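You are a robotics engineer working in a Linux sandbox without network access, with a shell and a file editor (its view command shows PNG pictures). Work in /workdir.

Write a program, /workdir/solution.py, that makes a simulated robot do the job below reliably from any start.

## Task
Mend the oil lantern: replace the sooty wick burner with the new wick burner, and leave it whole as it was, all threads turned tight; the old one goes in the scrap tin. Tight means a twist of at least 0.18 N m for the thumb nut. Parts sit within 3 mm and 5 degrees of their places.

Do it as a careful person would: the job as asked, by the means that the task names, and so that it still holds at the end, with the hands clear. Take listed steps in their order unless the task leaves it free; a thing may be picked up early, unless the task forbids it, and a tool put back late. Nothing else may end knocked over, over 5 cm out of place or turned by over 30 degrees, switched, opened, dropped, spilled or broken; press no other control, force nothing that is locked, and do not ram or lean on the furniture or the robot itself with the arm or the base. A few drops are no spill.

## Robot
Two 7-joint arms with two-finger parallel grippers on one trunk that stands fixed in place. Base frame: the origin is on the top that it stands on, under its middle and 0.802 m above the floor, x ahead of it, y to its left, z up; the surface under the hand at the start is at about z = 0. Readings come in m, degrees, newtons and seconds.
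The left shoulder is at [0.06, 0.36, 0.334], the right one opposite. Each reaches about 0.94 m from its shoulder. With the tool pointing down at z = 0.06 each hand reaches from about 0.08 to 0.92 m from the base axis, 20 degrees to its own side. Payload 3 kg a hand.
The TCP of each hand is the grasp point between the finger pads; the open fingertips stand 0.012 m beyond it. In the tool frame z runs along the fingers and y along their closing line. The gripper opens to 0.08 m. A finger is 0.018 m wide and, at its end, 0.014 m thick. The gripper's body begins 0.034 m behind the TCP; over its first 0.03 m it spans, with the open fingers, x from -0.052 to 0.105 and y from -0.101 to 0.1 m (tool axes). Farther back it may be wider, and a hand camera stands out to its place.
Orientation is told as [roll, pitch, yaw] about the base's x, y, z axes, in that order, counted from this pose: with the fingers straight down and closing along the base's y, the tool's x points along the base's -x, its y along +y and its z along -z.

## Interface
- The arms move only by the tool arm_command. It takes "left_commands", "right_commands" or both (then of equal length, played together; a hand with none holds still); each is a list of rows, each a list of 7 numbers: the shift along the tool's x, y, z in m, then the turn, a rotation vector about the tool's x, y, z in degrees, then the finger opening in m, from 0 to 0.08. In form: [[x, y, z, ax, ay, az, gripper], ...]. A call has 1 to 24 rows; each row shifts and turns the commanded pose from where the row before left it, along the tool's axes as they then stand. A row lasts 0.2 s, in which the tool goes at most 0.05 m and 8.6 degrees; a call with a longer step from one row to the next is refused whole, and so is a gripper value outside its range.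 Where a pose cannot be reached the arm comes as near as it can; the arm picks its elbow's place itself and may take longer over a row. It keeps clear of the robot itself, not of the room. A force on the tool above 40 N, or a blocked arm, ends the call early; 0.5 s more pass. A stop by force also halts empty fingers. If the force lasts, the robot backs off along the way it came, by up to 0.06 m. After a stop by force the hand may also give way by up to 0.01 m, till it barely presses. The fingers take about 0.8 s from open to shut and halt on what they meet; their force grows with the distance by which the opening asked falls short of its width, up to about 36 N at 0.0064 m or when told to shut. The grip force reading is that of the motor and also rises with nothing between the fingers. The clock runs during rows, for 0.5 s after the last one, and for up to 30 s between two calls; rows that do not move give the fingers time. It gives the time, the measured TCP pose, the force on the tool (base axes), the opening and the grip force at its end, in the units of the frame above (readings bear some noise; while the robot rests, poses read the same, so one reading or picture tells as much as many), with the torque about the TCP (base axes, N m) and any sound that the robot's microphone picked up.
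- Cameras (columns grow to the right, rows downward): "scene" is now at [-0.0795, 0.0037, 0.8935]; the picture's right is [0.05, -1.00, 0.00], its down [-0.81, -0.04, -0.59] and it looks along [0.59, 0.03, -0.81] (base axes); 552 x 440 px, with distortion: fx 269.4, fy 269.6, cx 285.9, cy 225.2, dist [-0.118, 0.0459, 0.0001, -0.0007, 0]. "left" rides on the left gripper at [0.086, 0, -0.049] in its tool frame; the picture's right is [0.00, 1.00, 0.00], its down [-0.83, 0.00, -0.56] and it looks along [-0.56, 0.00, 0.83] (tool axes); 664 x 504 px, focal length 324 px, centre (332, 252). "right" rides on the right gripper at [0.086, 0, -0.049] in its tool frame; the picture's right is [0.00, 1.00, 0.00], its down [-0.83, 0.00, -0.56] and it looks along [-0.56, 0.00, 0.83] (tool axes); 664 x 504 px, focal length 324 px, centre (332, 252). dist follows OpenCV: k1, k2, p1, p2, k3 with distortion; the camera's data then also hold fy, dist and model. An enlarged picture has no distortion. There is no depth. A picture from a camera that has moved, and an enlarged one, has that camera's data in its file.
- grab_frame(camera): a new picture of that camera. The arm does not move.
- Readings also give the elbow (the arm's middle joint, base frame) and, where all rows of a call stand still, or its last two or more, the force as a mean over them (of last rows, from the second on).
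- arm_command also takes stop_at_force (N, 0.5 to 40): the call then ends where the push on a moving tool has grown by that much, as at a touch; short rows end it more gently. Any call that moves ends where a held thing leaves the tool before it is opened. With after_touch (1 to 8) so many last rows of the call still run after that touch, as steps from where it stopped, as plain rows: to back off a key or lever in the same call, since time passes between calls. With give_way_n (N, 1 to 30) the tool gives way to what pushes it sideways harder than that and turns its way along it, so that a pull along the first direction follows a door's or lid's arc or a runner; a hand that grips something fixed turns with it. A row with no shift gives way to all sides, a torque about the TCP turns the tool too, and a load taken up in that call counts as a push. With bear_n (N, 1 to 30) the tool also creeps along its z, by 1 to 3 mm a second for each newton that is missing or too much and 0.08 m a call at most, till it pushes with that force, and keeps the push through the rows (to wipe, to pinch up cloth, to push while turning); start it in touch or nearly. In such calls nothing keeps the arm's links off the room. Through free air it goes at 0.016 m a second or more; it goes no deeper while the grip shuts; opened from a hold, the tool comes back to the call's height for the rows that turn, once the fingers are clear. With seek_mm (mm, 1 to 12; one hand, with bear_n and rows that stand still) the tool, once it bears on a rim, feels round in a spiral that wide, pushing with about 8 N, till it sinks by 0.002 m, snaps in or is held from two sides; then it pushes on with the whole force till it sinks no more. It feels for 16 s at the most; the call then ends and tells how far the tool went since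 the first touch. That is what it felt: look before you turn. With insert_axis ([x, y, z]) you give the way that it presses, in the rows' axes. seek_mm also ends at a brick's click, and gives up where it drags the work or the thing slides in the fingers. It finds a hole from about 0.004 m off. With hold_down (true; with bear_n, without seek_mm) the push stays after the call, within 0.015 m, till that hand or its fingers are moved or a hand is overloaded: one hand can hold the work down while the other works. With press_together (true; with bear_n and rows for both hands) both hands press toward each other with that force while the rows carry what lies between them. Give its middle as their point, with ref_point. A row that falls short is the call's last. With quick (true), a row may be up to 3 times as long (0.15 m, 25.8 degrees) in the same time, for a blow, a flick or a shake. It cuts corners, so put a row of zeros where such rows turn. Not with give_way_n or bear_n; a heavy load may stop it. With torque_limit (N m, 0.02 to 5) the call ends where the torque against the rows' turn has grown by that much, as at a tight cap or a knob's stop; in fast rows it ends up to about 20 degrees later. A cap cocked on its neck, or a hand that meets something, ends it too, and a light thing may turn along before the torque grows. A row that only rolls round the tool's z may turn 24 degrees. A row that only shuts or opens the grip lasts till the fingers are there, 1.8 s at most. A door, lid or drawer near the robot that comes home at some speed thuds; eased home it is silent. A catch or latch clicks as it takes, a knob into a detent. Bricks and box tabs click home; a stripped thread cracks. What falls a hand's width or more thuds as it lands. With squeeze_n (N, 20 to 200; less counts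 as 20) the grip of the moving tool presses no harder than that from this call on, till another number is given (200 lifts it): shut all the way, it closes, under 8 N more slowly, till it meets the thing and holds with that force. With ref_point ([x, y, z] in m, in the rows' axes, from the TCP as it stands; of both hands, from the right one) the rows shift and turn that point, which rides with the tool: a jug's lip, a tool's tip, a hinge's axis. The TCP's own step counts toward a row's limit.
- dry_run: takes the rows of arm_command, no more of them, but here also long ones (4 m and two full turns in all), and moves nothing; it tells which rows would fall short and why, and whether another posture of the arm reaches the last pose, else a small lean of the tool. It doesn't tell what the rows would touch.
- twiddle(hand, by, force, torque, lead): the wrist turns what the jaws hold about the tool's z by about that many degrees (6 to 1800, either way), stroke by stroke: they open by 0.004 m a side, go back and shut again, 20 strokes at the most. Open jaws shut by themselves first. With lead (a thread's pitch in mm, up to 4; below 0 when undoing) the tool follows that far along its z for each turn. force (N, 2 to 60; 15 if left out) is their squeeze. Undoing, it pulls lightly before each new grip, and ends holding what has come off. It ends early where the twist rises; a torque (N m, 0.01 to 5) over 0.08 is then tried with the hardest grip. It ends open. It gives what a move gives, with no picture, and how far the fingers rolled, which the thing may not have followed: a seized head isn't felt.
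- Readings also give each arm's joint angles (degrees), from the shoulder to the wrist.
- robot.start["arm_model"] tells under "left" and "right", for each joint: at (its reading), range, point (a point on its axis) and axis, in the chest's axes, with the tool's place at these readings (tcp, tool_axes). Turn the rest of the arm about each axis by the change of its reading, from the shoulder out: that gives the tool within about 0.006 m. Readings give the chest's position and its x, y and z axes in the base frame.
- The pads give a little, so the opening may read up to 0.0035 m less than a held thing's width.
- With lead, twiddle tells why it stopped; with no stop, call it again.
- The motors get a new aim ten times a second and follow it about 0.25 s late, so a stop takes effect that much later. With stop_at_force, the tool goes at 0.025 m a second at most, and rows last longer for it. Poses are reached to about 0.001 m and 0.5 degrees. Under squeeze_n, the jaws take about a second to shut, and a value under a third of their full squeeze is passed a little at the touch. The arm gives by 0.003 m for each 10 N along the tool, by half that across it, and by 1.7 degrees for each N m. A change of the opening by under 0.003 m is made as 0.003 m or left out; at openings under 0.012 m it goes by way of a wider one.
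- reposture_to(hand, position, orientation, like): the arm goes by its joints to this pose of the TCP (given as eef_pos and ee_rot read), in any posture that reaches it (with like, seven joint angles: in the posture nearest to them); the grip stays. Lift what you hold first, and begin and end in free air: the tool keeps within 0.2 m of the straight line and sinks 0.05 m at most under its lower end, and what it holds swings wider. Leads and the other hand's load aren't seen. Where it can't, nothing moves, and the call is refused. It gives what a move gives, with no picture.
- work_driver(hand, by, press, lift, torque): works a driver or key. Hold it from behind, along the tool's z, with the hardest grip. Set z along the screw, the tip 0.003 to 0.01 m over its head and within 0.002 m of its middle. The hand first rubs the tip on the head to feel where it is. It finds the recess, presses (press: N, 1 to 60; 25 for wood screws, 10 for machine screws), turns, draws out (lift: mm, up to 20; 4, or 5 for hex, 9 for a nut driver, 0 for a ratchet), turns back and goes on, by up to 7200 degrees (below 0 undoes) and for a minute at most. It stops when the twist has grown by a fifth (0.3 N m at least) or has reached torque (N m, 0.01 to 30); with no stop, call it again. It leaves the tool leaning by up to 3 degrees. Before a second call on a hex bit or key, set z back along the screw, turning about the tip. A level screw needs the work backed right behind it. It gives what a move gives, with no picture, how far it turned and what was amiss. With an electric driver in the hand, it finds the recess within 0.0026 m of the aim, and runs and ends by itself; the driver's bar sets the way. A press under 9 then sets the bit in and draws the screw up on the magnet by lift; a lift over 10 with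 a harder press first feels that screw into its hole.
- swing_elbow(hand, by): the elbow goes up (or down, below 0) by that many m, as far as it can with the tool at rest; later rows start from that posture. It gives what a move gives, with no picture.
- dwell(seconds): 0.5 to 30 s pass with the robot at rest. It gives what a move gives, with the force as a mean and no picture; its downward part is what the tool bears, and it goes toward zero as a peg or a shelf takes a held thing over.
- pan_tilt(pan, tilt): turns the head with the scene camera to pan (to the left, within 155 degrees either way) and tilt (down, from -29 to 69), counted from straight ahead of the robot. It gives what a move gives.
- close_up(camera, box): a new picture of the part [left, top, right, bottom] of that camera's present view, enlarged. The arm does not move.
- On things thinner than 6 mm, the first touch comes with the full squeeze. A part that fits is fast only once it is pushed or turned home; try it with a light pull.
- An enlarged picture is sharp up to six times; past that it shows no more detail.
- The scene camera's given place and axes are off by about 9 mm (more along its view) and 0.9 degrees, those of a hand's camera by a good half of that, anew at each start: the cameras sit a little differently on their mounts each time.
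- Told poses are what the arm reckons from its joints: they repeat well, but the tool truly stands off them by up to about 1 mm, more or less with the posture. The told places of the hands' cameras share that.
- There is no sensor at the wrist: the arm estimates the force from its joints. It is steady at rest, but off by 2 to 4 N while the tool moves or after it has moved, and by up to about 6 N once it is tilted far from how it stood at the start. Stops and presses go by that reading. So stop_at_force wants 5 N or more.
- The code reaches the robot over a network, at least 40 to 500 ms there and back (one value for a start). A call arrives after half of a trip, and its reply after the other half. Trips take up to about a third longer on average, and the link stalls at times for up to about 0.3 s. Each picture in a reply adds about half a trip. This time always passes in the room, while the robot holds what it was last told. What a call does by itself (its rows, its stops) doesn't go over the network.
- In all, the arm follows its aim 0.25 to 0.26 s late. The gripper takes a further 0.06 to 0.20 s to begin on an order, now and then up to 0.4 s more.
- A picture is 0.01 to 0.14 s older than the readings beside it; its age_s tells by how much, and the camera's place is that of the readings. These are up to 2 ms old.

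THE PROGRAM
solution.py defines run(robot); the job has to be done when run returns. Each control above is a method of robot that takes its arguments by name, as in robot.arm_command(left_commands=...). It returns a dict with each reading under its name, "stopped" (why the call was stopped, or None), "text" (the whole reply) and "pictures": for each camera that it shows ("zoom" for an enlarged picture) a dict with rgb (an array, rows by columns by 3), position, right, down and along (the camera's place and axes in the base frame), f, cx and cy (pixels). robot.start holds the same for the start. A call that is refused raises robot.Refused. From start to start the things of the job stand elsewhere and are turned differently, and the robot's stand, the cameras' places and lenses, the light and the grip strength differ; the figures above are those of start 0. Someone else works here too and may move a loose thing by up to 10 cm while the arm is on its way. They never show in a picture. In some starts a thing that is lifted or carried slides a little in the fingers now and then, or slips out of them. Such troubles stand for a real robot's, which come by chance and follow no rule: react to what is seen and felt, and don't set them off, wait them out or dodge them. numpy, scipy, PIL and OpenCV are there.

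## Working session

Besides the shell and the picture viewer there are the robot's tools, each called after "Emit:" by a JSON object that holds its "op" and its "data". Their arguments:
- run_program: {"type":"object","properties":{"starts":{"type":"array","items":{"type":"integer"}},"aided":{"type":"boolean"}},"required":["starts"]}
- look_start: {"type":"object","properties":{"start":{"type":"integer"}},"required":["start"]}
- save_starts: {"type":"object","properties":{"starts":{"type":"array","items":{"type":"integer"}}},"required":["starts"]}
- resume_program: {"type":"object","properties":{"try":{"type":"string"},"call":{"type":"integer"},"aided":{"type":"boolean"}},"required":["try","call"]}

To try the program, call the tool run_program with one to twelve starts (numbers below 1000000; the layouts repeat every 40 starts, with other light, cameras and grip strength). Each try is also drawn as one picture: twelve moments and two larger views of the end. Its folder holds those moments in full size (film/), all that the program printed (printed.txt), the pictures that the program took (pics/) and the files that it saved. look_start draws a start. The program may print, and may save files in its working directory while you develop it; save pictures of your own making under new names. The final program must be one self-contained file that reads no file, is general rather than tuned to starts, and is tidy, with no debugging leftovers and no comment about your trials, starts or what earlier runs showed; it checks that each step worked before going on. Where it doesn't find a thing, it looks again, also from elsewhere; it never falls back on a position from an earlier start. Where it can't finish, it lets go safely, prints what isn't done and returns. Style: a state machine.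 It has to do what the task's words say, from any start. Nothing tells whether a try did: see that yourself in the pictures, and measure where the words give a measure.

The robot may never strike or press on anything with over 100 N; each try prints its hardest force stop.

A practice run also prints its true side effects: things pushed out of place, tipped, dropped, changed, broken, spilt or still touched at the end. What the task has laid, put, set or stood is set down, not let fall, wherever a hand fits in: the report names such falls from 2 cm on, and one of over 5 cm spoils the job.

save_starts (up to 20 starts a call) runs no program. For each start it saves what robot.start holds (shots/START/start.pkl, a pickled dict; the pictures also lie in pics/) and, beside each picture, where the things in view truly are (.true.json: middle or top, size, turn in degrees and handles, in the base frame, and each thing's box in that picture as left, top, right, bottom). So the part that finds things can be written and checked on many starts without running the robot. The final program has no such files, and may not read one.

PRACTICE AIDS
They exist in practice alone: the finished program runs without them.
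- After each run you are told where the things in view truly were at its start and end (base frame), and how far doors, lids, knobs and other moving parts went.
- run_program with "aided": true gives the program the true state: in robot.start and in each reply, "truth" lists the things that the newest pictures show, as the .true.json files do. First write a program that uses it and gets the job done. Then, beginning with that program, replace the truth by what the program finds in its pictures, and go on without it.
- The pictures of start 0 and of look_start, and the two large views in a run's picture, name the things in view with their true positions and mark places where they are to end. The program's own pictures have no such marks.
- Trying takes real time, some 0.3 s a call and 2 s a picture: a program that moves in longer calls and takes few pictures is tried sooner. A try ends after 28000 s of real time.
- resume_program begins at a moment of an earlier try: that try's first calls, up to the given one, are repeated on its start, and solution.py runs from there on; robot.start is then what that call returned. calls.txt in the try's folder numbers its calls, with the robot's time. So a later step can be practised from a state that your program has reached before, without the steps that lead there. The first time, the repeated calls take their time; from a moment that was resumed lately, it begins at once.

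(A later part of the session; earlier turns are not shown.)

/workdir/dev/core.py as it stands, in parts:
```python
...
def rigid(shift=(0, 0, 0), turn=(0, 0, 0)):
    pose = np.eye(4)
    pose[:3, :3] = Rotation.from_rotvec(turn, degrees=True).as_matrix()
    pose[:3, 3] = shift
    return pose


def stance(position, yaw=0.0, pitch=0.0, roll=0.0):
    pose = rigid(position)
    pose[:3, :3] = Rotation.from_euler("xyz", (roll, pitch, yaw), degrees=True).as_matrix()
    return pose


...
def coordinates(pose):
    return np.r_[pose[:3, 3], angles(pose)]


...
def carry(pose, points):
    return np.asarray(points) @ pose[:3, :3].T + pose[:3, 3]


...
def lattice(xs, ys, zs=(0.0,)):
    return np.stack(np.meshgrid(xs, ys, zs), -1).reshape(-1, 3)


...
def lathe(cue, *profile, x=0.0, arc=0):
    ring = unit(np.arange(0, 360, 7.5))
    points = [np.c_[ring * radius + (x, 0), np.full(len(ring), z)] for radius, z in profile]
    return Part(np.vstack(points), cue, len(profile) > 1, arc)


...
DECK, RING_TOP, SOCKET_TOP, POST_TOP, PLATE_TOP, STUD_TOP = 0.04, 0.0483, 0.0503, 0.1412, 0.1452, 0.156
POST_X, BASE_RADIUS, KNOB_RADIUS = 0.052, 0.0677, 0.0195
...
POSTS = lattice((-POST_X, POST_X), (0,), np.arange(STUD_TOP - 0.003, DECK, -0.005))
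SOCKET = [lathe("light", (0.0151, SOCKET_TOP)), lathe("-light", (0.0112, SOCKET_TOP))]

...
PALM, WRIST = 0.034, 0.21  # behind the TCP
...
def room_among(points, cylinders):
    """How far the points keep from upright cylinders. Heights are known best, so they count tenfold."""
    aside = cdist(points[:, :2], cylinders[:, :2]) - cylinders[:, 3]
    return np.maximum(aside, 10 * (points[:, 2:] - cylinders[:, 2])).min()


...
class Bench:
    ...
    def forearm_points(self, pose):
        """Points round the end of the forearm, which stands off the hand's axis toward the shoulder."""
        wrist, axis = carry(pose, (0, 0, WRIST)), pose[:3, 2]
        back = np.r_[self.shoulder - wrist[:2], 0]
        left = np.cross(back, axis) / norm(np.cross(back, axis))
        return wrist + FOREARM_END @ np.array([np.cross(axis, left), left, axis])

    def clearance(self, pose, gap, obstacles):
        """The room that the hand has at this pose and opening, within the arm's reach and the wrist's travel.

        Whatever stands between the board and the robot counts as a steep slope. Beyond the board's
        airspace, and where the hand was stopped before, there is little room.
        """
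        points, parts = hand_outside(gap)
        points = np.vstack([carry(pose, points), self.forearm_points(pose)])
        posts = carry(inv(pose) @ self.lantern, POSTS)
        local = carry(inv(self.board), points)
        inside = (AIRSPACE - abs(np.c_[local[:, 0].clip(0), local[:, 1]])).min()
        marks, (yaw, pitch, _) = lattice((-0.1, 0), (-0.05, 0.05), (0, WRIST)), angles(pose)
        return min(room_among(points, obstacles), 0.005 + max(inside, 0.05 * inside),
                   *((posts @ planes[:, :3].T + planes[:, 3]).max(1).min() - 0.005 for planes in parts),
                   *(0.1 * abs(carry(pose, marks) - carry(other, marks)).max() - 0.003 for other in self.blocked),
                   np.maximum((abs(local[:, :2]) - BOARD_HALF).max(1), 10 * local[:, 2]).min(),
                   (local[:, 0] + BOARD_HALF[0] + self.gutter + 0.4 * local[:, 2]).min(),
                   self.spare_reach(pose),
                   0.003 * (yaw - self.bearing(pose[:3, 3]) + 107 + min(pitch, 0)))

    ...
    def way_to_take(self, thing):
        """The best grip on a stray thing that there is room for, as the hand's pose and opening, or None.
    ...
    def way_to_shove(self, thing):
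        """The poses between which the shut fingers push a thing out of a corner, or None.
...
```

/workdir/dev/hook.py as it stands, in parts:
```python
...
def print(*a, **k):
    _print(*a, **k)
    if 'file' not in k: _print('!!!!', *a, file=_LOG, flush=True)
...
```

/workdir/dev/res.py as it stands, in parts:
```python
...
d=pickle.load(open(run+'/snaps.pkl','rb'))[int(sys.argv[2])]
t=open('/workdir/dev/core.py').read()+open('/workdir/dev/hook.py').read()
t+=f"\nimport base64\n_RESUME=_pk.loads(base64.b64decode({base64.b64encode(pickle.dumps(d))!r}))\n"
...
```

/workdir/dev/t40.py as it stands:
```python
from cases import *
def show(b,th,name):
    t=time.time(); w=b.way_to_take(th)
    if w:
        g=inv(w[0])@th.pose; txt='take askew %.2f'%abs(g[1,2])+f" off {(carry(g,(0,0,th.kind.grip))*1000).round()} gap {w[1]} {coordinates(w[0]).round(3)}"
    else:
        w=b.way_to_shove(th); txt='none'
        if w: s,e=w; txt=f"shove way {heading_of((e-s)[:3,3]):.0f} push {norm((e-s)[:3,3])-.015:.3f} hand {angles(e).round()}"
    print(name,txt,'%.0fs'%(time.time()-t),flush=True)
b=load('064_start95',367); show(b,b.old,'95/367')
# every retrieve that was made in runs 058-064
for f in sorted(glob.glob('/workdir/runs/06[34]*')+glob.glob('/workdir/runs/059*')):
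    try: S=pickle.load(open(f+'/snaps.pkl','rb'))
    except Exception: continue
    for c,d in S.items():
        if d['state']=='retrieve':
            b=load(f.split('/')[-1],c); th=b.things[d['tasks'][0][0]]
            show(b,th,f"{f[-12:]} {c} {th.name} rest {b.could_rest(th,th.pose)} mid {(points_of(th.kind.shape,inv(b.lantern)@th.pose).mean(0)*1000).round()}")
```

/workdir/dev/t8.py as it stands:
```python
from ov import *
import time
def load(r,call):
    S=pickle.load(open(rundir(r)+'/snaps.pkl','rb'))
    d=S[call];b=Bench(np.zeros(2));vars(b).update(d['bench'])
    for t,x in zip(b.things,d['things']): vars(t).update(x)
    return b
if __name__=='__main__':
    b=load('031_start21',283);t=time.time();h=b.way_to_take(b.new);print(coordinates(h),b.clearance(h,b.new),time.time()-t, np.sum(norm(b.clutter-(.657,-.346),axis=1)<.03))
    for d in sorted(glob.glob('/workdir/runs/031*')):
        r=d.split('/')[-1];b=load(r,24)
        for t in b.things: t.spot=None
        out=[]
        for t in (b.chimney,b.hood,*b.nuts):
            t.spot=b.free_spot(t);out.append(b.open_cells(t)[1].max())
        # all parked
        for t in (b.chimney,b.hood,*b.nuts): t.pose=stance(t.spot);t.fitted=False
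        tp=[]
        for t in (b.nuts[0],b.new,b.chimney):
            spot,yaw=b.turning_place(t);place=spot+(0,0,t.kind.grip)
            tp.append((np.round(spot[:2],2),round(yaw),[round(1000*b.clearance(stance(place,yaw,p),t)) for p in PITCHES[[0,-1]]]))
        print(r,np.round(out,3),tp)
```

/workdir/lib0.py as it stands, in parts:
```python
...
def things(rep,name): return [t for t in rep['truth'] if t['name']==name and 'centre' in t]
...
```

```bash
cd /workdir/dev; python3 story.py 066 260; for r in 120 121 123 124; do echo "=== $r"; grep -n -B7 "^!!!! \(RETRIEVE\|STAND_UP\)" ../runs/066_start$r/log.txt | cut -c1-210; done
```

```text
066_start119 
  DROP (-43,6,169 t142 h-139) retri#234 stand#241 (-344,-1,22 t91 h71) retri#255 stand#263 (-349,51,17 t2 h125) take_#278 park#285 take_#294 
  DROP (81,66,60 t1 h76 q0.4) pick_#316 park#320 take_#329 scrap#336 pick_#351 fit#355 !APPROACH: chimney does not stand where! (176,204,59 t180 h133 q0.5) pick_#384 fit#388 pick_#408 
  DROP (-6,99,40 t148 h-153 q0.1) (-37,154,31 t109 h-102) (-37,154,30 t109 h-102) retri#435 stand#443 (-208,97,35 t0 h-91) pick_#462 fit#466 pick_#481 
  DROP (-102,-29,17 t1 h-77) retri#495 stand#503 (-310,-73,17 t1 h131) pick_#521 fit#525 pick_#734 fit#738 inspe#908 !The lantern is mended.!
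066_start120 
  DROP (-83,-60,18 t2 h-130) retri#131 stand#139 (205,-188,18 t0 h151) unscr#153 
  DROP (107,-34,18 t1 h115) retri#259 stand#267 (280,-142,18 t1 h88) take_#281 park#287 take_#296 
  DROP (-18,-137,38 t90 h-94) retri#312 stand#321 (-284,-91,37 t89 h12) retri#335 !RETRIEVE: hand was stopped on its way! (-285,-92,37 t90 h10) retri#350 stand#359 (-9,-193,60 t1 h142 q0.5) take_#374 scrap#382 !APPROACH: new burner does not stand wh! (191,-37,
  DROP (-90,56,57 t21 h152 q0.5) (-90,57,58 t21 h147) (-89,55,57 t21 h153) retri#502 shove#502 (-64,94,35 t1 h-71) pick_#536 fit#540 pick_#555 fit#559 pick_#736 fit#740 inspe#911 !The lantern is mended.!
066_start121 
  DROP (-64,-24,163 t0 h-119) retri#130 stand#138 (-365,-37,17 t0 h-49) unscr#151 park#247 take_#256 
  DROP (-71,104,30 t110 h-80) retri#272 !RETRIEVE: hand was stopped on its way! (-71,104,30 t109 h-81) retri#287 stand#296 (-203,29,31 t109 h-145) retri#311 stand#319 (-223,13,35 t0 h73) take_#334 
  DROP (84,113,38 t89 h-125) retri#350 stand#359 (80,204,38 t90 h109) retri#372 stand#381 (98,216,60 t0 h142 q0.4) take_#396 scrap#404 pick_#420 fit#424 pick_#441 fit#445 pick_#465 fit#469 pick_#487 fit#491 pick_#668 
  DROP (34,-14,163 t1 h-49) retri#682 stand#689 (-338,-85,18 t2 h-92) pick_#708 fit#712 inspe#882 !The lantern is mended.!
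066_start122 
  DROP (-48,93,48 t45 h95) retri#249 stand#258 (-373,66,35 t0 h-76) take_#272 
  DROP (91,134,36 t87 h56 q0.2) (116,174,37 t91 h-122) (116,174,38 t90 h-124) retri#301 stand#311 (68,191,60 t179 h-62) take_#325 scrap#332 pick_#348 fit#352 pick_#369 fit#373 pick_#393 fit#397 pick_#413 
  DROP (-124,-47,17 t2 h-124) pick_#432 fit#436 pick_#640 
  DROP (-118,1,18 t2 h-36) retri#654 stand#662 (-315,60,17 t3 h-45) pick_#680 fit#684 inspe#854 !The lantern is mended.!
066_start123 
  DROP (32,-3,163 t179 h154) retri#234 !RETRIEVE: fingers did not close on the! (36,-2,163 t179 h153) retri#248 stand#254 !STAND_UP: hand was stopped on its way! stand#265 (-347,-184,22 t91 h170) retri#285 stand#293 (-209,17,22 t90 h-172) retri#307 stand#315 (
  DROP (46,97,48 t42 h88) retri#349 stand#358 (87,164,35 t0 h-47) pick_#376 park#380 take_#389 !TAKE_OFF: chimney slipped out of f! (0,-0,100 t1 h144 q0.2) take_#402 park#408 take_#417 scrap#424 pick_#439 fit#443 !FIT: new burner slipped out of fin! (-132,-113
  DROP (-67,34,214 t28 h141 q0.1) (133,90,37 t90 h80) (131,90,38 t90 h80) retri#504 stand#514 (-342,-216,37 t90 h79) retri#528 stand#537 (-201,74,60 t1 h-178 q0.5) !APPROACH: chimney does not stand where! (-272,77,60 t180 h171 q0.5) pick_#569 fit#573 pick_#593
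  DROP (-85,-11,18 t4 h-155) retri#626 stand#634 (-322,-120,18 t3 h-77) pick_#652 fit#656 !FIT: first thumb nut slipped out of th! (-127,-27,18 t2 h-161) retri#664 stand#672 (-322,-121,18 t3 h169) pick_#690 fit#694 pick_#868 fit#872 inspe#1072 !The lantern is 
066_start124 
  DROP (-182,-65,17 t178 h145) retri#130 stand#138 (-413,81,22 t91 h42) retri#151 stand#161 (-450,120,18 t3 h-86) unscr#175 park#272 take_#281 park#287 take_#296 
  DROP (-130,73,38 t89 h152) retri#312 stand#321 (-174,86,60 t1 h97 q0.5) take_#335 scrap#342 pick_#357 fit#361 pick_#378 fit#382 pick_#402 
  DROP (-93,124,30 t110 h-157) retri#416 stand#424 (-309,164,35 t0 h-111) pick_#443 fit#447 pick_#463 fit#467 pick_#643 
  DROP (-53,-82,18 t177 h-47) retri#657 stand#665 (-390,148,22 t91 h33) retri#680 !RETRIEVE: fingers did not close on the! (-383,222,23 t90 h55) retri#697 stand#706 (-435,169,18 t3 h-147) pick_#724 fit#728 inspe#871 !The lantern is mended.!
066_start125 
  DROP (-126,21,17 t3 h138) retri#124 stand#132 (-419,154,17 t3 h100) unscr#145 park#235 take_#245 park#251 take_#260 
  DROP (-132,132,64 t155 h-87 q0.2) (-157,131,37 t91 h-31) (-156,131,38 t90 h-30) retri#289 stand#297 (-176,102,38 t90 h-166) retri#311 stand#320 (-176,110,60 t1 h134) take_#335 scrap#342 pick_#357 fit#361 pick_#379 fit#383 pick_#403 
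  DROP (-61,-102,24 t154 h148) retri#417 shove#417 (-66,-105,24 t154 h84) retri#445 shove#445 (-79,-104,30 t109 h20) retri#473 stand#481 (-183,83,30 t109 h-116) retri#494 stand#502 (-228,-62,35 t0 h74) pick_#524 fit#528 pick_#543 fit#547 pick_#728 
  DROP (-106,54,17 t3 h64) retri#742 stand#750 (-398,211,17 t3 h118) pick_#768 fit#772 inspe#955 !The lantern is mended.!
066_start126 
  DROP (-110,-1,17 t2 h-113) retri#222 stand#230 (-342,-17,18 t4 h-31) take_#244 
  DROP (-36,109,30 t109 h96) retri#260 stand#269 (-234,76,34 t0 h-91) take_#283 
  DROP (107,122,34 t90 h48 q0.2) (139,155,38 t90 h46) (139,156,38 t91 h47) retri#312 stand#321 (-398,104,37 t91 h71) retri#335 stand#344 (137,176,60 t1 h-117 q0.5) take_#359 scrap#367 !APPROACH: new burner does not stand wh! (-40,180,25 t122 h97) retri#385 sta
  DROP (-113,-47,17 t2 h164) retri#529 stand#537 (-406,71,17 t3 h147) pick_#556 fit#560 pick_#735 fit#739 inspe#955 !The lantern is mended.!
=== 120
465-== RETRIEVE chimney t=743 call 335
466-#336 758s r 2r (817.5,-521.6,202.9) y111.9 p2.0 r-3.0 e[-0.1  0.1 -0.2] [ 0.1 -0.   0. ] F[-0.4  1.8  0. ] Tz-0.04 w79.8/80 J-5,48,-10,66,9,63,-128  
467-#337 762s r 15r (773.2,-444.3,202.9) y31.5 p-15.5 r-1.5 e[ 0.3 -0.3 -0. ] [-0.3  0.1  0.1] F[1.5 2.4 1.9] Tz-0.14 w79.8/80 J8,33,-19,96,28,42,-57  
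468-#338 765s r 15r (729.1,-367.0,203.0) y-48.9 p-33.0 r-0.0 e[-0.5  0.1  0.7] [ 0.  -0.1 -0.1] F[0.2 0.3 1.3] Tz0.01 w79.8/80 J62,46,-63,114,26,25,42  
469-#339 767s r 7r (729.0,-367.0,109.2) y-48.9 p-33.0 r0.0 e[-0.4 -0.1 -0.1] [ 0.  -0.1 -0.1] F[0.7 0.8 2.2] Tz0.04 w79.8/80 J54,53,-52,113,30,16,42  
470-#340 770s r 11r (729.0,-367.0,79.1) y-48.9 p-33.0 r0.0 e[ 4.5  1.1 10.5] [-0.5 -0.3  0.9] F[-1.6  1.   1.2] Tz0.02 w79.8/80 J52,55,-49,111,30,14,43 stop8 the right forearm leant on something, up to 45 N | h
471-#341 772s r 7r (728.9,-367.0,109.2) y-48.9 p-33.1 r-0.0 e[-1.3 -0.9 -1.3] [ 0.2  0.1 -0.5] F[-0.1  1.4 -0.6] Tz-0.08 w79.8/80 J54,53,-52,113,29,17,43 stop20 the right forearm leant on something, up to 15 N 
472:!!!! RETRIEVE: the hand was stopped on its way
=== 121
384-#274 548s r 17r (631.8,-237.9,203.0) y56.6 p7.4 r0.1 e[ 0.  -0.  -0.4] [ 0.3 -0.3 -0.1] F[-0.4 -1.1  0.5] Tz0.11 w51.9/52 J30,18,-17,114,0,53,-44  
385-#275 552s r 17r (578.5,-199.6,203.0) y-33.3 p15.0 r0.0 e[ 0.2  0.2 -0.2] [-0.3 -0.  -0.3] F[ 0.4 -0.5  1. ] Tz0.18 w51.9/52 J35,15,-22,119,19,60,36  
386-#276 554s r 7r (578.5,-199.6,115.6) y-33.3 p15.0 r-0.0 e[-0.1 -0.1 -0.8] [-0.3  0.1 -0.3] F[-0.6 -2.1  4.2] Tz0.06 w51.9/52 J35,25,-21,120,26,51,30  
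387-#277 557s r 10r (578.5,-199.6,85.6) y-33.3 p15.0 r-0.0 e[0.  0.5 0.5] [ 0.  -0.   0.2] F[ 0.3 -2.3  2.5] Tz0.09 w51.9/52 J34,28,-20,120,28,47,27 stop8 
388-#278 560s r 15r (567.7,-192.5,37.3) y-33.3 p15.0 r-0.0 e[ 2.6 -1.9  8.4] [ 0. -0.  0.] F[ 0.2 -0.8  3.5] Tz0.16 w51.9/52 J33,32,-17,120,31,43,26 stop8 stopped in row 13 : the force on the tool changed by as
389-#279 563s r 9r (578.5,-199.3,85.8) y-33.3 p15.0 r0.1 e[ 2.2 -1.3  0.6] [ 0.  -0.   0.1] F[-0.9  0.5  2.8] Tz-0.03 w51.9/52 J34,28,-19,119,28,48,28 stop20 
390-#280 564s r 2r (578.5,-199.4,85.8) y-33.3 p15.0 r0.1 e[ 0.2 -0.2 -0.5] [ 0.  -0.   0.1] F[-1.3  0.1  3.4] Tz0.02 w51.9/52 J34,28,-19,120,28,47,28 stop20 
391:!!!! RETRIEVE: the hand was stopped on its way
=== 123
329-    [81] see_fallen.locate [230, 232, 234] (682.6,-70.5,170.6) y88.6 p0.8 r-179.3 q0.63 4.6s tilt179 head-133 mid[683. -71. 163.]
330-== RETRIEVE second thumb nut t=434 call 234
331-#235 441s r 2r (729.8,-113.1,227.0) y158.6 p-0.0 r0.2 e[-0.2  0.1 -0.2] [-0.1 -0.1  0.1] F[-0.3  0.5  1.5] Tz0.08 w36.1/36 J-5,40,34,82,-23,65,-126  
332-#236 445s r 17r (675.4,-89.8,255.8) y69.7 p-24.0 r-0.0 e[ 0.3 -1.   0.4] [ 0.1 -0.1  0.1] F[0.9 0.3 0.8] Tz0.19 w36.1/36 J-9,22,32,110,12,36,-59  
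333-#237 448s r 11r (675.4,-89.8,225.9) y69.7 p-24.0 r0.0 e[ 0.6  0.  -0.8] [ 0.1 -0.1  0.1] F[0.1 0.1 2.8] Tz0.17 w36.1/36 J-8,25,31,111,11,32,-59 stop8 
334-#238 452s r 14r (682.4,-70.7,180.2) y69.7 p-24.0 r0.0 e[-0.1 -0.2  0.2] [-0.3 -0.1  0.1] F[-0.2 -0.5  2.1] Tz0.11 w36.1/36 J-4,31,29,109,8,28,-57 stop8 
335-#239 453s r 2r (682.4,-70.8,180.3) y69.6 p-24.0 r0.1 e[ 0.5 -0.3  1.1] [-0.2 -0.1 -0.1] F[ 0.5 -0.4  3.8] Tz0.07 w12.2/0 J-4,31,29,109,8,28,-57 sque200 
336:!!!! RETRIEVE: the fingers did not close on the second thumb nut
--
362-#258 509s r 10r (652.0,-443.0,49.2) y6.8 p57.0 r-0.0 e[-1.3 -0.4 23.7] [-0.4 -0.3 -0.3] F[ 0.9 -0.4 -0.2] Tz0.09 w23.7/0 J0,83,-16,24,3,128,-16 stop8 
363-#259 511s r 9r (652.0,-443.0,49.1) y6.8 p57.0 r0.0 e[-2.9  0.2 11.8] [-0.4 -0.2 -0.2] F[0.5 0.8 0.8] Tz0.12 w23.7/0 J-0,85,-15,24,2,128,-16 stop8 
364-#260 513s r 7r (652.0,-443.0,49.2) y6.8 p57.0 r0.0 e[-3.2  1.   6.7] [-0.4 -0.3 -0.2] F[1.6 0.  0.8] Tz0.03 w23.7/0 J1,82,-15,29,2,125,-16 stop8 
365-#261 514s r 6r (651.9,-443.0,49.1) y6.8 p57.0 r0.0 e[-3.8  0.9  2.3] [ 0.7 -0.2  0.5] F[ 0.9  0.5 -0.7] Tz0.17 w23.7/0 J1,83,-15,29,2,125,-16 stop8 
366-#262 515s r 5r (652.0,-442.9,49.2) y6.8 p57.0 r0.0 e[-4.   0.6  1.1] [ 0.7 -0.2  0.5] F[ 0.9  0.5 -0.3] Tz0.15 w23.7/0 J0,83,-15,28,2,125,-16 stop8 
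367-#263 518s r 7r (651.1,-442.9,74.3) y6.6 p57.0 r-0.1 e[-2.  -0.2  0.6] [-0.4  0.2 -0.3] F[-0.2 -1.2 -1.3] Tz-0.1 w23.7/0 J0,80,-13,30,-0,126,-16 stop20 
368-#264 519s r 2r (651.0,-442.9,74.3) y6.6 p57.0 r-0.1 e[-1.1 -0.2 -0.5] [-0.3 -0.  -0.3] F[ 0.4 -1.3 -0.5] Tz-0.09 w23.7/0 J-0,81,-13,28,-0,127,-16 stop20 
369:!!!! STAND_UP: the hand was stopped on its way
=== 124
935-== RETRIEVE second thumb nut t=1439 call 680
936-#681 1447s r 2r (637.8,-557.3,226.8) y105.9 p-0.0 r0.1 e[-0.  -0.2 -0.1] [-0.1 -0.1  0.1] F[-2.6  0.4 -0.2] Tz-0.05 w36.5/36 J-8,18,-12,112,4,51,-128  
937-#682 1453s r 23r (582.4,-477.8,227.2) y-29.3 p-33.0 r-0.0 e[-0.3  0.2 -0.1] [0.  0.2 0. ] F[ 2.3  0.4 -0.4] Tz0.02 w36.5/36 J13,2,-32,143,-59,6,68  
938-#683 1455s r 8r (582.4,-477.8,98.7) y-29.3 p-33.0 r0.0 e[-0.3 -0.7 -0.1] [ 0.   0.2 -0. ] F[ 0.5 -0.7  0.6] Tz0.03 w36.5/36 J-42,23,24,131,-115,14,118  
939-#684 1458s r 10r (582.4,-477.8,68.7) y-29.3 p-33.0 r-0.0 e[ 0.1 -0.5  0.3] [0.  0.2 0. ] F[ 1.2 -0.5  0.2] Tz-0.05 w36.5/36 J-53,31,35,130,-120,21,118 stop8 
940-#685 1461s r 15r (606.1,-491.1,26.8) y-29.3 p-33.0 r0.0 e[-0.1 -0.4 -0.1] [ 0.2 -0.4 -0.2] F[ 0.6 -0.9 -0.1] Tz-0.05 w36.5/36 J-65,48,46,125,-125,33,110 stop8 
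941-#686 1463s r 2r (606.1,-491.3,26.7) y-29.2 p-33.2 r-0.1 e[-0.1 -0.2 -0.1] [ 0.1 -0.2 -0.1] F[ 0.5 -0.9  0. ] Tz-0.05 w0.0/0 J-65,48,46,125,-125,33,110 sque200 
942:!!!! RETRIEVE: the fingers did not close on the second thumb nut
```

```bash
cd /workdir; sed -n 455,500p runs/066_start120/log.txt | cut -c1-260; grep -l "leant" runs/*/log.txt | while read f; do echo $f $(grep -c leant $f) $(grep -o "the right [a-z ]* leant on something, up to [0-9]* N" $f | sort | uniq | tr '\n' ';'); done
```

```text
#328 724s r 8r (737.4,-395.4,203.0) y129.6 p-0.1 r0.1 e[-0.9  0.3 -0.2] [ 0.   0.1 -0.1] F[-0.5  1.4 -2.7] Tz-0.15 w79.8/80 J4,30,-8,96,5,54,-135  
#329 729s r 20r (775.5,-402.0,203.0) y10.7 p-0.0 r0.0 e[-0.2  0.   0.2] [ 0.  -0.3 -0. ] F[-0.1  0.1 -0.5] Tz-0.02 w79.8/80 J18,40,-28,84,20,61,-25  
#330 734s r 20r (814.1,-408.9,203.0) y-108.2 p-0.0 r0.0 e[ 0.4  0.3 -0.4] [ 0.1 -0.1 -0.2] F[ 0.2  0.5 -0.1] Tz-0.01 w79.8/80 J22,55,-43,67,36,72,89  
#331 T L(555,-217,10 y120) new(590,-50,10 y-142) ch(775,-419,-2 y-140 t90) hd(609,-404,10 y85) n(638,46,10 y-18) n(538,97,10 y111) old(555,-217,50 y120)
#332 738s r 19r (735.4,-467.7,203.0) y1.8 p0.0 r0.0 e[0.3 0.  0.2] [-0.1 -0.3 -0.1] F[ 0.6  2.1 -0.8] Tz-0.01 w79.8/80 J17,35,-32,93,21,57,-23  
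#333 T L(555,-217,10 y120) new(590,-50,10 y-142) ch(775,-419,-2 y-140 t90) hd(609,-404,10 y85) n(638,46,10 y-18) n(538,97,10 y111) old(555,-217,50 y120)
#334 743s r 19r (817.6,-521.6,203.0) y111.7 p2.0 r-3.1 e[-0.2  0.  -0.3] [ 0.3 -0.   0.1] F[-0.3  1.8 -0.2] Tz-0.04 w79.8/80 J-5,48,-10,66,9,63,-128  
#335 T L(555,-217,10 y120) new(590,-50,10 y-142) ch(775,-419,-2 y-140 t90) hd(609,-404,10 y85) n(638,46,10 y-18) n(538,97,10 y111) old(555,-217,50 y120)
    [92] see_fallen.fit [331, 333, 335] (555.4,-214.1,52.6) y119.5 p0.0 r0.0 q0.10 0.0s tilt0 head0 mid[ 555. -214.  103.]
    [93] see_fallen.locate [331, 333, 335] (806.7,-456.1,36.4) y221.1 p-3.3 r89.5 q0.63 13.2s tilt89 head131 mid[ 774. -418.   37.]
== RETRIEVE chimney t=743 call 335
#336 758s r 2r (817.5,-521.6,202.9) y111.9 p2.0 r-3.0 e[-0.1  0.1 -0.2] [ 0.1 -0.   0. ] F[-0.4  1.8  0. ] Tz-0.04 w79.8/80 J-5,48,-10,66,9,63,-128  
#337 762s r 15r (773.2,-444.3,202.9) y31.5 p-15.5 r-1.5 e[ 0.3 -0.3 -0. ] [-0.3  0.1  0.1] F[1.5 2.4 1.9] Tz-0.14 w79.8/80 J8,33,-19,96,28,42,-57  
#338 765s r 15r (729.1,-367.0,203.0) y-48.9 p-33.0 r-0.0 e[-0.5  0.1  0.7] [ 0.  -0.1 -0.1] F[0.2 0.3 1.3] Tz0.01 w79.8/80 J62,46,-63,114,26,25,42  
#339 767s r 7r (729.0,-367.0,109.2) y-48.9 p-33.0 r0.0 e[-0.4 -0.1 -0.1] [ 0.  -0.1 -0.1] F[0.7 0.8 2.2] Tz0.04 w79.8/80 J54,53,-52,113,30,16,42  
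#340 770s r 11r (729.0,-367.0,79.1) y-48.9 p-33.0 r0.0 e[ 4.5  1.1 10.5] [-0.5 -0.3  0.9] F[-1.6  1.   1.2] Tz0.02 w79.8/80 J52,55,-49,111,30,14,43 stop8 the right forearm leant on something, up to 45 N | hardest press of base, trunk or arm so far: 44 N | stop
#341 772s r 7r (728.9,-367.0,109.2) y-48.9 p-33.1 r-0.0 e[-1.3 -0.9 -1.3] [ 0.2  0.1 -0.5] F[-0.1  1.4 -0.6] Tz-0.08 w79.8/80 J54,53,-52,113,29,17,43 stop20 the right forearm leant on something, up to 15 N | hardest press of base, trunk or arm so far: 44 N
!!!! RETRIEVE: the hand was stopped on its way
== NEXT_TASK chimney t=772 call 341
#342 775s r 14r (727.6,-367.9,203.0) y-48.7 p-33.0 r-0.5 e[-0.2  0.1  0.4] [-0.  -0.1  0. ] F[ 0.8  1.  -1.6] Tz-0.17 w79.8/80 J61,45,-62,115,24,25,43  hardest press of base, trunk or arm so far: 44 N
#343 778s r 12r (720.0,-360.0,330.0) y-0.0 p-0.0 r-0.0 e[ 0.2 -0.7 -0.4] [ 0.  -0.1  0.2] F[0.2 1.6 1. ] Tz-0.01 w79.8/80 J37,26,-45,92,19,70,-12  hardest press of base, trunk or arm so far: 44 N
#344 reposture_to {'hand': 'right', 'position': [0.72, -0.36, 0.33], 'orientation': [0, 0, 0], 'like': [0, 24, 0, 88, 0, 68, 0]} J[2.0, 19.9, -2.4, 91.8, 1.0, 68.4, -0.6] [0.7202, -0.3602, 0.3301] [0.1, 0.1, -0.1] None
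== HUNT chimney t=780 call 344
#345 784s r 15r (793.6,-397.6,203.0) y-77.4 p-0.0 r0.0 e[0.1 0.5 0.3] [ 0.2 -0.1 -0. ] F[-1.7  1.6  1.1] Tz0.03 w79.8/80 J7,42,-13,77,10,62,69  hardest press of base, trunk or arm so far: 44 N
#346 T L(555,-217,10 y120) new(590,-50,10 y-142) ch(775,-419,-2 y-140 t90) hd(609,-404,10 y85) n(638,46,10 y-18) n(538,97,10 y111) old(555,-217,50 y120)
#347 789s r 19r (756.2,-488.4,203.0) y32.7 p-0.0 r-0.0 e[ 0.5 -0.1 -0.4] [ 0.   0.2 -0.2] F[ 0.   1.8 -1. ] Tz-0.04 w79.8/80 J-13,36,4,86,-3,58,-42  hardest press of base, trunk or arm so far: 44 N
#348 T L(555,-217,10 y120) new(590,-50,10 y-142) ch(775,-419,-2 y-140 t90) hd(609,-404,10 y85) n(638,46,10 y-18) n(538,97,10 y111) old(555,-217,50 y120)
#349 794s r 19r (854.4,-492.5,203.0) y142.2 p10.0 r-5.4 e[-0.2 -0.   0.8] [-0.2 -0.  -0. ] F[-1.6  1.8 -1.5] Tz0.1 w79.8/80 J-23,52,21,64,-20,56,-144  hardest press of base, trunk or arm so far: 44 N
#350 T L(555,-217,10 y120) new(590,-50,10 y-142) ch(775,-419,-2 y-140 t90) hd(609,-404,10 y85) n(638,46,10 y-18) n(538,97,10 y111) old(555,-217,50 y120)
    [94] see_fallen.fit [346, 348, 350] (554.7,-215.7,50.0) y119.5 p0.0 r0.0 q0.00 0.0s tilt0 head0 mid[ 555. -216.  100.]
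    [95] see_fallen.locate [346, 348, 350] (807.6,-456.2,37.4) y220.0 p-2.8 r90.3 q0.55 14.8s tilt90 head130 mid[ 775. -418.   37.]
== RETRIEVE chimney t=794 call 350
#351 810s r 2r (854.3,-492.5,203.4) y142.1 p10.0 r-5.4 e[-0.1 -0.1  0.5] [-0.1 -0.  -0. ] F[-1.2  1.7 -1.5] Tz0.11 w79.8/80 J-23,52,21,64,-20,56,-143  hardest press of base, trunk or arm so far: 44 N
#352 813s r 9r (726.3,-359.6,203.0) y130.1 p45.0 r0.0 e[-0.3 -0.1 -0.1] [-0.1 -0.2 -0.5] F[-0.5  0.2  1.1] Tz0.09 w79.8/80 J9,23,-6,113,-70,35,-69  hardest press of base, trunk or arm so far: 44 N
#353 815s r 7r (726.2,-359.5,102.3) y130.1 p45.0 r0.0 e[-0.2 -0.4  0.1] [0.1 0.2 0.1] F[0.2 1.4 1.4] Tz-0.03 w79.8/80 J11,35,-8,110,-79,32,-56  hardest press of base, trunk or arm so far: 44 N
#354 818s r 11r (726.2,-359.5,72.3) y130.1 p45.0 r0.0 e[ 0.1 -0.8  0.3] [0.1 0.2 0.1] F[0.8 0.6 3.4] Tz0.05 w79.8/80 J11,39,-8,108,-81,31,-52 stop8 hardest press of base, trunk or arm so far: 44 N
#355 821s r 14r (749.0,-386.7,37.0) y130.1 p45.0 r0.0 e[-0.6 -0.1 -0.5] [0.1 0.2 0.1] F[-1.5  0.5  3.4] Tz0.08 w79.8/80 J9,46,-10,101,-82,28,-52 stop8 hardest press of base, trunk or arm so far: 44 N
#356 824s r 2r (748.7,-386.7,36.7) y130.1 p45.1 r0.1 e[ 0.5  0.2 -0.3] [0.1 0.1 0. ] F[-2.4  1.4  1.9] Tz-0.01 w55.4/0 J9,46,-10,100,-82,29,-52 sque20 hardest press of base, trunk or arm so far: 44 N
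#357 828s r 21r (725.9,-359.6,72.0) y130.1 p45.1 r0.1 e[ 0.3 -0.2 -0.3] [ 0.1 -0.1  0. ] F[-0.3 -0.8 -1.4] Tz0.04 w55.4/0 J12,39,-9,108,-81,31,-53 stop10 hardest press of base, trunk or arm so far: 44 N
#358 832s r 15r (726.0,-359.7,176.9) y130.2 p45.1 r0.1 e[-0.2  0.2 -0.1] [-0.4 -0.1  0. ] F[-1.7  1.4 -0.4] Tz0.02 w55.4/0 J10,26,-6,112,-72,35,-66  hardest press of base, trunk or arm so far: 44 N
#359 836s r 15r (726.0,-359.7,282.0) y130.2 p45.1 r0.1 e[-0.1 -0.1  0.1] [ 0.  -0.3  0. ] F[ 1.2  1.1 -0.8] Tz-0.21 w55.4/0 J8,16,-4,113,-62,40,-80  hardest press of base, trunk or arm so far: 44 N
== NEXT_TASK chimney t=836 call 359
== STAND_UP chimney t=836 call 359
#360 841s r 14r (736.5,-243.4,282.0) y67.1 p6.0 r0.0 e[ 0.1 -0.4  0.7] [ 0.2 -0.1 -0.1] F[ 0.8  1.4 -0.9] Tz-0.06 w55.4/0 J8,29,4,84,-7,70,-53  hardest press of base, trunk or arm so far: 44 N
#361 844s r 14r (747.0,-127.0,282.0) y3.9 p-33.0 r0.0 e[ 0.5  0.3 -0.5] [ 0.2 -0.2 -0. ] F[-0.7 -0.7  0.4] Tz-0.17 w55.4/0 J31,23,-13,108,-12,18,27  hardest press of base, trunk or arm so far: 44 N
#362 847s r 10r (747.0,-127.0,163.6) y3.9 p-33.0 r-0.0 e[ 0.8 -0.   0.2] [-0.4 -0.2  0.1] F[1.3 1.7 0.8] Tz-0.13 w55.4/0 J32,35,-15,109,-13,6,31  hardest press of base, trunk or arm so far: 44 N
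runs/029_start1/log.txt 1 the right forearm leant on something, up to 6 N;
runs/030_start6/log.txt 2 the right forearm leant on something, up to 10 N;the right forearm leant on something, up to 11 N;
runs/031_start19/log.txt 14 the right wrist leant on something, up to 23 N;the right wrist leant on something, up to 26 N;the right wrist leant on something, up to 27 N;the right wrist leant on something, up to 29 N;the right wrist leant on something, up to 30 N;the right wrist leant on something, up to 31 N;the right wrist leant on something, up to 35 N;the right wrist leant on something, up to 39 N;the right wrist leant on something, up to 4 N;the right wrist leant on something, up to 41 N;the right wrist leant on something, up to 5 N;
runs/031_start22/log.txt 1 the right upper arm leant on something, up to 6 N;
runs/032_start27/log.txt 2 the right upper arm leant on something, up to 4 N;the right upper arm leant on something, up to 7 N;
runs/037_start7/log.txt 11 the right forearm leant on something, up to 11 N;the right forearm leant on something, up to 45 N;the right forearm leant on something, up to 5 N;the right forearm leant on something, up to 6 N;the right wrist leant on something, up to 10 N;the right wrist leant on something, up to 11 N;the right wrist leant on something, up to 12 N;the right wrist leant on something, up to 6 N;the right wrist leant on something, up to 8 N;
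runs/045_start66/log.txt 4 the right forearm leant on something, up to 11 N;the right forearm leant on something, up to 44 N;the right forearm leant on something, up to 46 N;the right forearm leant on something, up to 8 N;
runs/066_start120/log.txt 2 the right forearm leant on something, up to 15 N;the right forearm leant on something, up to 45 N;
```

```bash
cd /workdir/dev; python3 - <<'EOF'
from cases import *
b=load('066_start120',335)
posts=carry(b.lantern,[(x,0,STUD_TOP) for x in (-POST_X,POST_X)]); print(posts)
for z in (0.0896,0.0791):
    pose=stance((0.729,-0.367,z),-48.9,-33); F=b.forearm_points(pose); print('wrist',carry(pose,(0,0,WRIST)))
    for r in (0.02,0.03,0.04,0.06):
        near=cdist(F[:,:2],posts[:,:2]).min(1)<r
        print(z,r,F[near][:,2].min() if near.any() else None)
pose=stance((0.729,-0.367,0.0791),-48.9,-33)@rigid((0,0,-0.05));F=b.forearm_points(pose)
for r in (0.02,0.03,0.04,0.06):
        near=cdist(F[:,:2],posts[:,:2]).min(1)<r
        print('final',r,F[near][:,2].min() if near.any() else None)
EOF
grep -l swung ../runs/*/printed.txt | head -2 | xargs cat | cut -c1-220
```

```text
[[ 0.58  -0.261  0.166]
 [ 0.529 -0.17   0.166]]
wrist [ 0.654 -0.281  0.266]
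0.0896 0.02 0.1580938273707281
0.0896 0.03 0.14523930952336384
0.0896 0.04 0.14408535733706118
0.0896 0.06 0.14408535733706118
wrist [ 0.654 -0.281  0.255]
0.0791 0.02 0.1475938273707281
0.0791 0.03 0.13473930952336383
0.0791 0.04 0.13358535733706117
0.0791 0.06 0.13358535733706117
final 0.02 0.09071447972103791
final 0.03 0.09071447972103791
final 0.04 0.09071447972103791
final 0.06 0.09071447972103791
drifted [  20.   25.   -2.   95.    1.   60. -139.] [ 0.2558 -0.2918  0.5871] (695.4,-153.2,259.4) y156.7 p-0.2 r0.1 86.9
swung [  20.   25.   -2.   95.    1.   60. -139.] [ 0.2549 -0.2929  0.5871] (695.4,-153.2,259.7) y156.7 p-0.1 r0.1 87.8
871]
right hand out of reach, approached as far as the arm can: row 1
chest position: [0.0002, -0.0, 0.334]
chest axes: [[1.0, 0.0, 0.0], [0.0, 1.0, 0.0], [0.0, 0.0, 1.0]]
head pan, tilt: [-4.4, 51.7]
moved [  20.   24.   -2.   95.    1.   62. -139.] [ 0.253 -0.294  0.589] (695.0,-153.3,269.4) y156.7 p-0.2 r0.1 88.9
drifted [  73.    5.  -40.  125.    4.   52. -142.] [ 0.1369 -0.2879  0.643 ] (510.0,-56.5,260.8) y173.4 p-0.1 r0.0 177.8
swung [  73.    5.  -40.  125.    4.   51. -142.] [ 0.1369 -0.2879  0.643 ] (509.9,-56.5,260.9) y173.3 p-0.1 r-0.1 178.7
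643]
right hand out of reach, approached as far as the arm can: row 1
chest position: [0.0002, -0.0, 0.334]
chest axes: [[1.0, 0.0, 0.0], [0.0, 1.0, 0.0], [0.0, 0.0, 1.0]]
head pan, tilt: [-4.4, 51.7]
moved [  73.    4.  -40.  124.    3.   53. -142.] [ 0.1352 -0.293   0.645 ] (509.8,-56.6,269.7) y173.3 p-0.1 r0.0 179.8
drifted [ 142.  -14. -106.  124.  -16.   53. -128.] [ 0.1839 -0.3559  0.6361] (509.9,-56.4,260.2) y173.7 p-0.1 r0.0 269.1
repostured [  37.    4.   -3.  125.    0.   51. -140.] [ 0.1449 -0.3019  0.6438] (509.9,-56.6,260.2) y173.7 p0.1 r-0.2 273.1
2.9, 125.1, 0.4, 50.9, -139.9]
right_elbow: [0.1449, -0.3019, 0.6438]
chest position: [0.0002, -0.0, 0.334]
chest axes: [[1.0, 0.0, 0.0], [0.0, 1.0, 0.0], [0.0, 0.0, 1.0]]
head pan, tilt: [-4.4, 51.7]
moved [  37.    3.   -3.  124.    0.   52. -140.] [ 0.1419 -0.304   0.645 ] (509.9,-56.6,270.3) y173.7 p0.1 r-0.2 274.2
drifted [  36.   26.  -21.   95.   10.   61. -145.] [ 0.2449 -0.2629  0.585 ] (694.6,-153.3,260.6) y156.8 p0.1 r0.2 363.8
repostured [  17.   24.    1.   96.   -1.   60. -138.] [ 0.256  -0.2979  0.588 ] (694.1,-153.5,261.0) y156.7 p0.2 r0.4 365.3
, 1.0, 95.6, -1.0, 60.2, -138.0]
right_elbow: [0.256, -0.2979, 0.588]
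chest position: [0.0002, -0.0, 0.334]
chest axes: [[1.0, 0.0, 0.0], [0.0, 1.0, 0.0], [0.0, 0.0, 1.0]]
head pan, tilt: [-4.4, 51.7]
moved [  17.   24.    1.   95.   -1.   61. -138.] [ 0.2541 -0.298   0.59  ] (694.3,-153.2,270.3) y156.7 p0.2 r0.4 366.4
```

```bash
cd /workdir; python3 - <<'EOF'
p='dev/core.py'; s=open(p).read()
def rep(a,b):
    global s
    assert s.count(a)==1,(a,s.count(a)); s=s.replace(a,b)
rep('''        points = np.vstack([carry(pose, points), self.forearm_points(pose)])
        posts = carry(inv(pose) @ self.lantern, POSTS)
''','''        forearm = self.forearm_points(pose)
        points = np.vstack([carry(pose, points), forearm])
        posts = carry(inv(pose) @ self.lantern, POSTS)
        studs = np.c_[carry(self.lantern, STUD_TIPS), (0.025, 0.025)]
''')
rep('''        return min(room_among(points, obstacles), 0.005 + max(inside, 0.05 * inside),
''','''        return min(room_among(points, obstacles), room_among(forearm, studs), 0.005 + max(inside, 0.05 * inside),
''')
rep('''SOCKET = [lathe(''','''STUD_TIPS = lattice((-POST_X, POST_X), (0,), (STUD_TOP,))
SOCKET = [lathe(''')
open(p,'w').write(s)
EOF
awk 'length>120' dev/core.py; cd dev; cat >> t40.py <<'EOF'
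EOF
cat > t41.py <<'EOF'
from cases import *
import core_064, core
def txt(b,th):
    w=b.way_to_take(th)
    if w: return 'take '+str(coordinates(w[0]).round(3))
    w=b.way_to_shove(th)
    return 'shove' if w else 'NONE'
for f in sorted(glob.glob(sys.argv[1])):
    try: S=pickle.load(open(f+'/snaps.pkl','rb'))
    except Exception: continue
    L=open(f+'/log.txt').read()
    for c,d in S.items():
        if d['state']=='retrieve':
            b=load(f.split('/')[-1],c); th=b.things[d['tasks'][0][0]]
            new=txt(b,th); tips=core.STUD_TIPS; core.STUD_TIPS=tips-(0,0,1); old=txt(b,th); core.STUD_TIPS=tips
            print(f[-12:],c,th.name,'same' if old==new else f'{old} -> {new}',new[:5],flush=True)
EOF
(timeout 570 python3 t41.py '/workdir/runs/066*' > /tmp/a.txt &  timeout 570 python3 t41.py '/workdir/runs/0[56][49]*' > /tmp/b.txt; wait); grep -c same /tmp/a.txt /tmp/b.txt; grep -v "same take" /tmp/a.txt /tmp/b.txt
```

```text
/tmp/a.txt:46
/tmp/b.txt:38
/tmp/a.txt:066_start120 335 chimney take [  0.747  -0.388   0.037 -48.914 -33.      0.   ] -> take [  0.747  -0.388   0.037 -48.914   0.      0.   ] take 
/tmp/a.txt:066_start120 350 chimney take [  0.749  -0.387   0.037 -49.937 -33.     -0.   ] -> take [  0.749  -0.387   0.037 -49.937   0.      0.   ] take 
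/tmp/a.txt:066_start125 473 hood take [  0.678  -0.099   0.037 139.606  15.      0.   ] -> shove shove
```

```bash
cd /workdir/dev; python3 - <<'EOF'
from cases import *
b=load('066_start125',473)
posts=carry(b.lantern,STUD_TIPS); print(posts, coordinates(b.hood.pose))
for back in (0,0.025,0.05):
    pose=stance((0.678,-0.099,0.037),139.6,15)@rigid((0,0,back)); F=b.forearm_points(pose)
    print(back,[ (r,round(room_among(F,np.c_[posts,(r,r)]),4)) for r in (0.005,0.015,0.02,0.025)])
EOF
awk '/call 473/{p=1} p' ../runs/066_start125/log.txt | cut -c1-200 | head -12
```

```text
[[ 0.572 -0.102  0.166]
 [ 0.545 -0.002  0.166]] [  0.693  -0.121   0.038 214.616   0.03  109.02 ]
0 [(0.005, np.float64(0.0064)), (0.015, np.float64(-0.0036)), (0.02, np.float64(-0.0086)), (0.025, np.float64(-0.0136))]
0.025 [(0.005, np.float64(0.0912)), (0.015, np.float64(0.0912)), (0.02, np.float64(0.0912)), (0.025, np.float64(0.0912))]
0.05 [(0.005, np.float64(0.3337)), (0.015, np.float64(0.3337)), (0.02, np.float64(0.3337)), (0.025, np.float64(0.3337))]
== RETRIEVE hood t=1146 call 473
#474 1156s r 2r (759.6,-128.2,202.9) y170.6 p-0.0 r0.1 e[-0.  -0.1  0.1] [-0.1 -0.1  0.1] F[-0.1 -0.3 -0.1] Tz0.04 w52.0/52 J19,42,-1,76,0,62,-152  
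#475 1159s r 9r (668.1,-90.7,203.0) y139.6 p15.0 r-0.0 e[-0.2  0.   0.3] [-0.   0.1 -0.3] F[ 1.7 -1.8  0.4] Tz-0.07 w52.0/52 J39,26,-14,105,-11,44,-105  
#476 1160s r 7r (668.1,-90.8,115.2) y139.6 p15.0 r0.0 e[-0.2 -0.   0.2] [-0.  -0.1 -0.1] F[ 0.5 -1.9  0.4] Tz0.06 w52.0/52 J37,35,-12,106,-12,35,-103  
#477 1163s r 11r (668.1,-90.7,85.2) y139.6 p15.0 r0.0 e[ 0.3  0.3 -0.2] [-0.  -0.1 -0.1] F[ 3.5 -1.9  0.8] Tz-0.03 w52.0/52 J38,38,-14,105,-10,32,-103 stop8 
#478 1167s r 14r (677.9,-99.2,36.8) y139.6 p15.0 r-0.0 e[-0.3 -0.5 -0.2] [-0.  -0.1 -0.1] F[ 1.8 -1.9  2.2] Tz-0.04 w52.0/52 J36,45,-13,102,-10,28,-103 stop8 
#479 1168s r 2r (677.8,-99.4,36.7) y139.6 p15.0 r-0.1 e[-0.2 -0.2 -0.3] [-0.   0.3  0.3] F[ 0.7 -1.8  2.4] Tz-0.04 w36.4/0 J37,45,-13,102,-10,29,-103 sque200 
#480 1173s r 21r (667.9,-91.1,85.0) y139.6 p15.0 r-0.1 e[-0.1 -0.1  0.3] [0.1 0.2 0.4] F[ 0.4 -1.5 -2.3] Tz-0.08 w36.3/0 J38,38,-13,105,-12,33,-102 stop10 
#481 1177s r 18r (667.9,-91.2,216.9) y139.7 p15.1 r0.1 e[-0.2  0.1 -0.3] [0.  0.1 0.2] F[ 1.6 -0.3 -1.5] Tz-0.17 w36.3/0 J39,25,-14,104,-12,46,-105  
== NEXT_TASK hood t=1177 call 481
== STAND_UP hood t=1177 call 481
#482 1184s r 23r (528.4,-253.0,216.9) y-1.8 p15.0 r-0.0 e[ 0.   0.1 -0.3] [0.2 0.3 0.1] F[0.9 1.9 0.8] Tz0.0 w36.3/0 J43,6,-32,128,8,62,8  
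```

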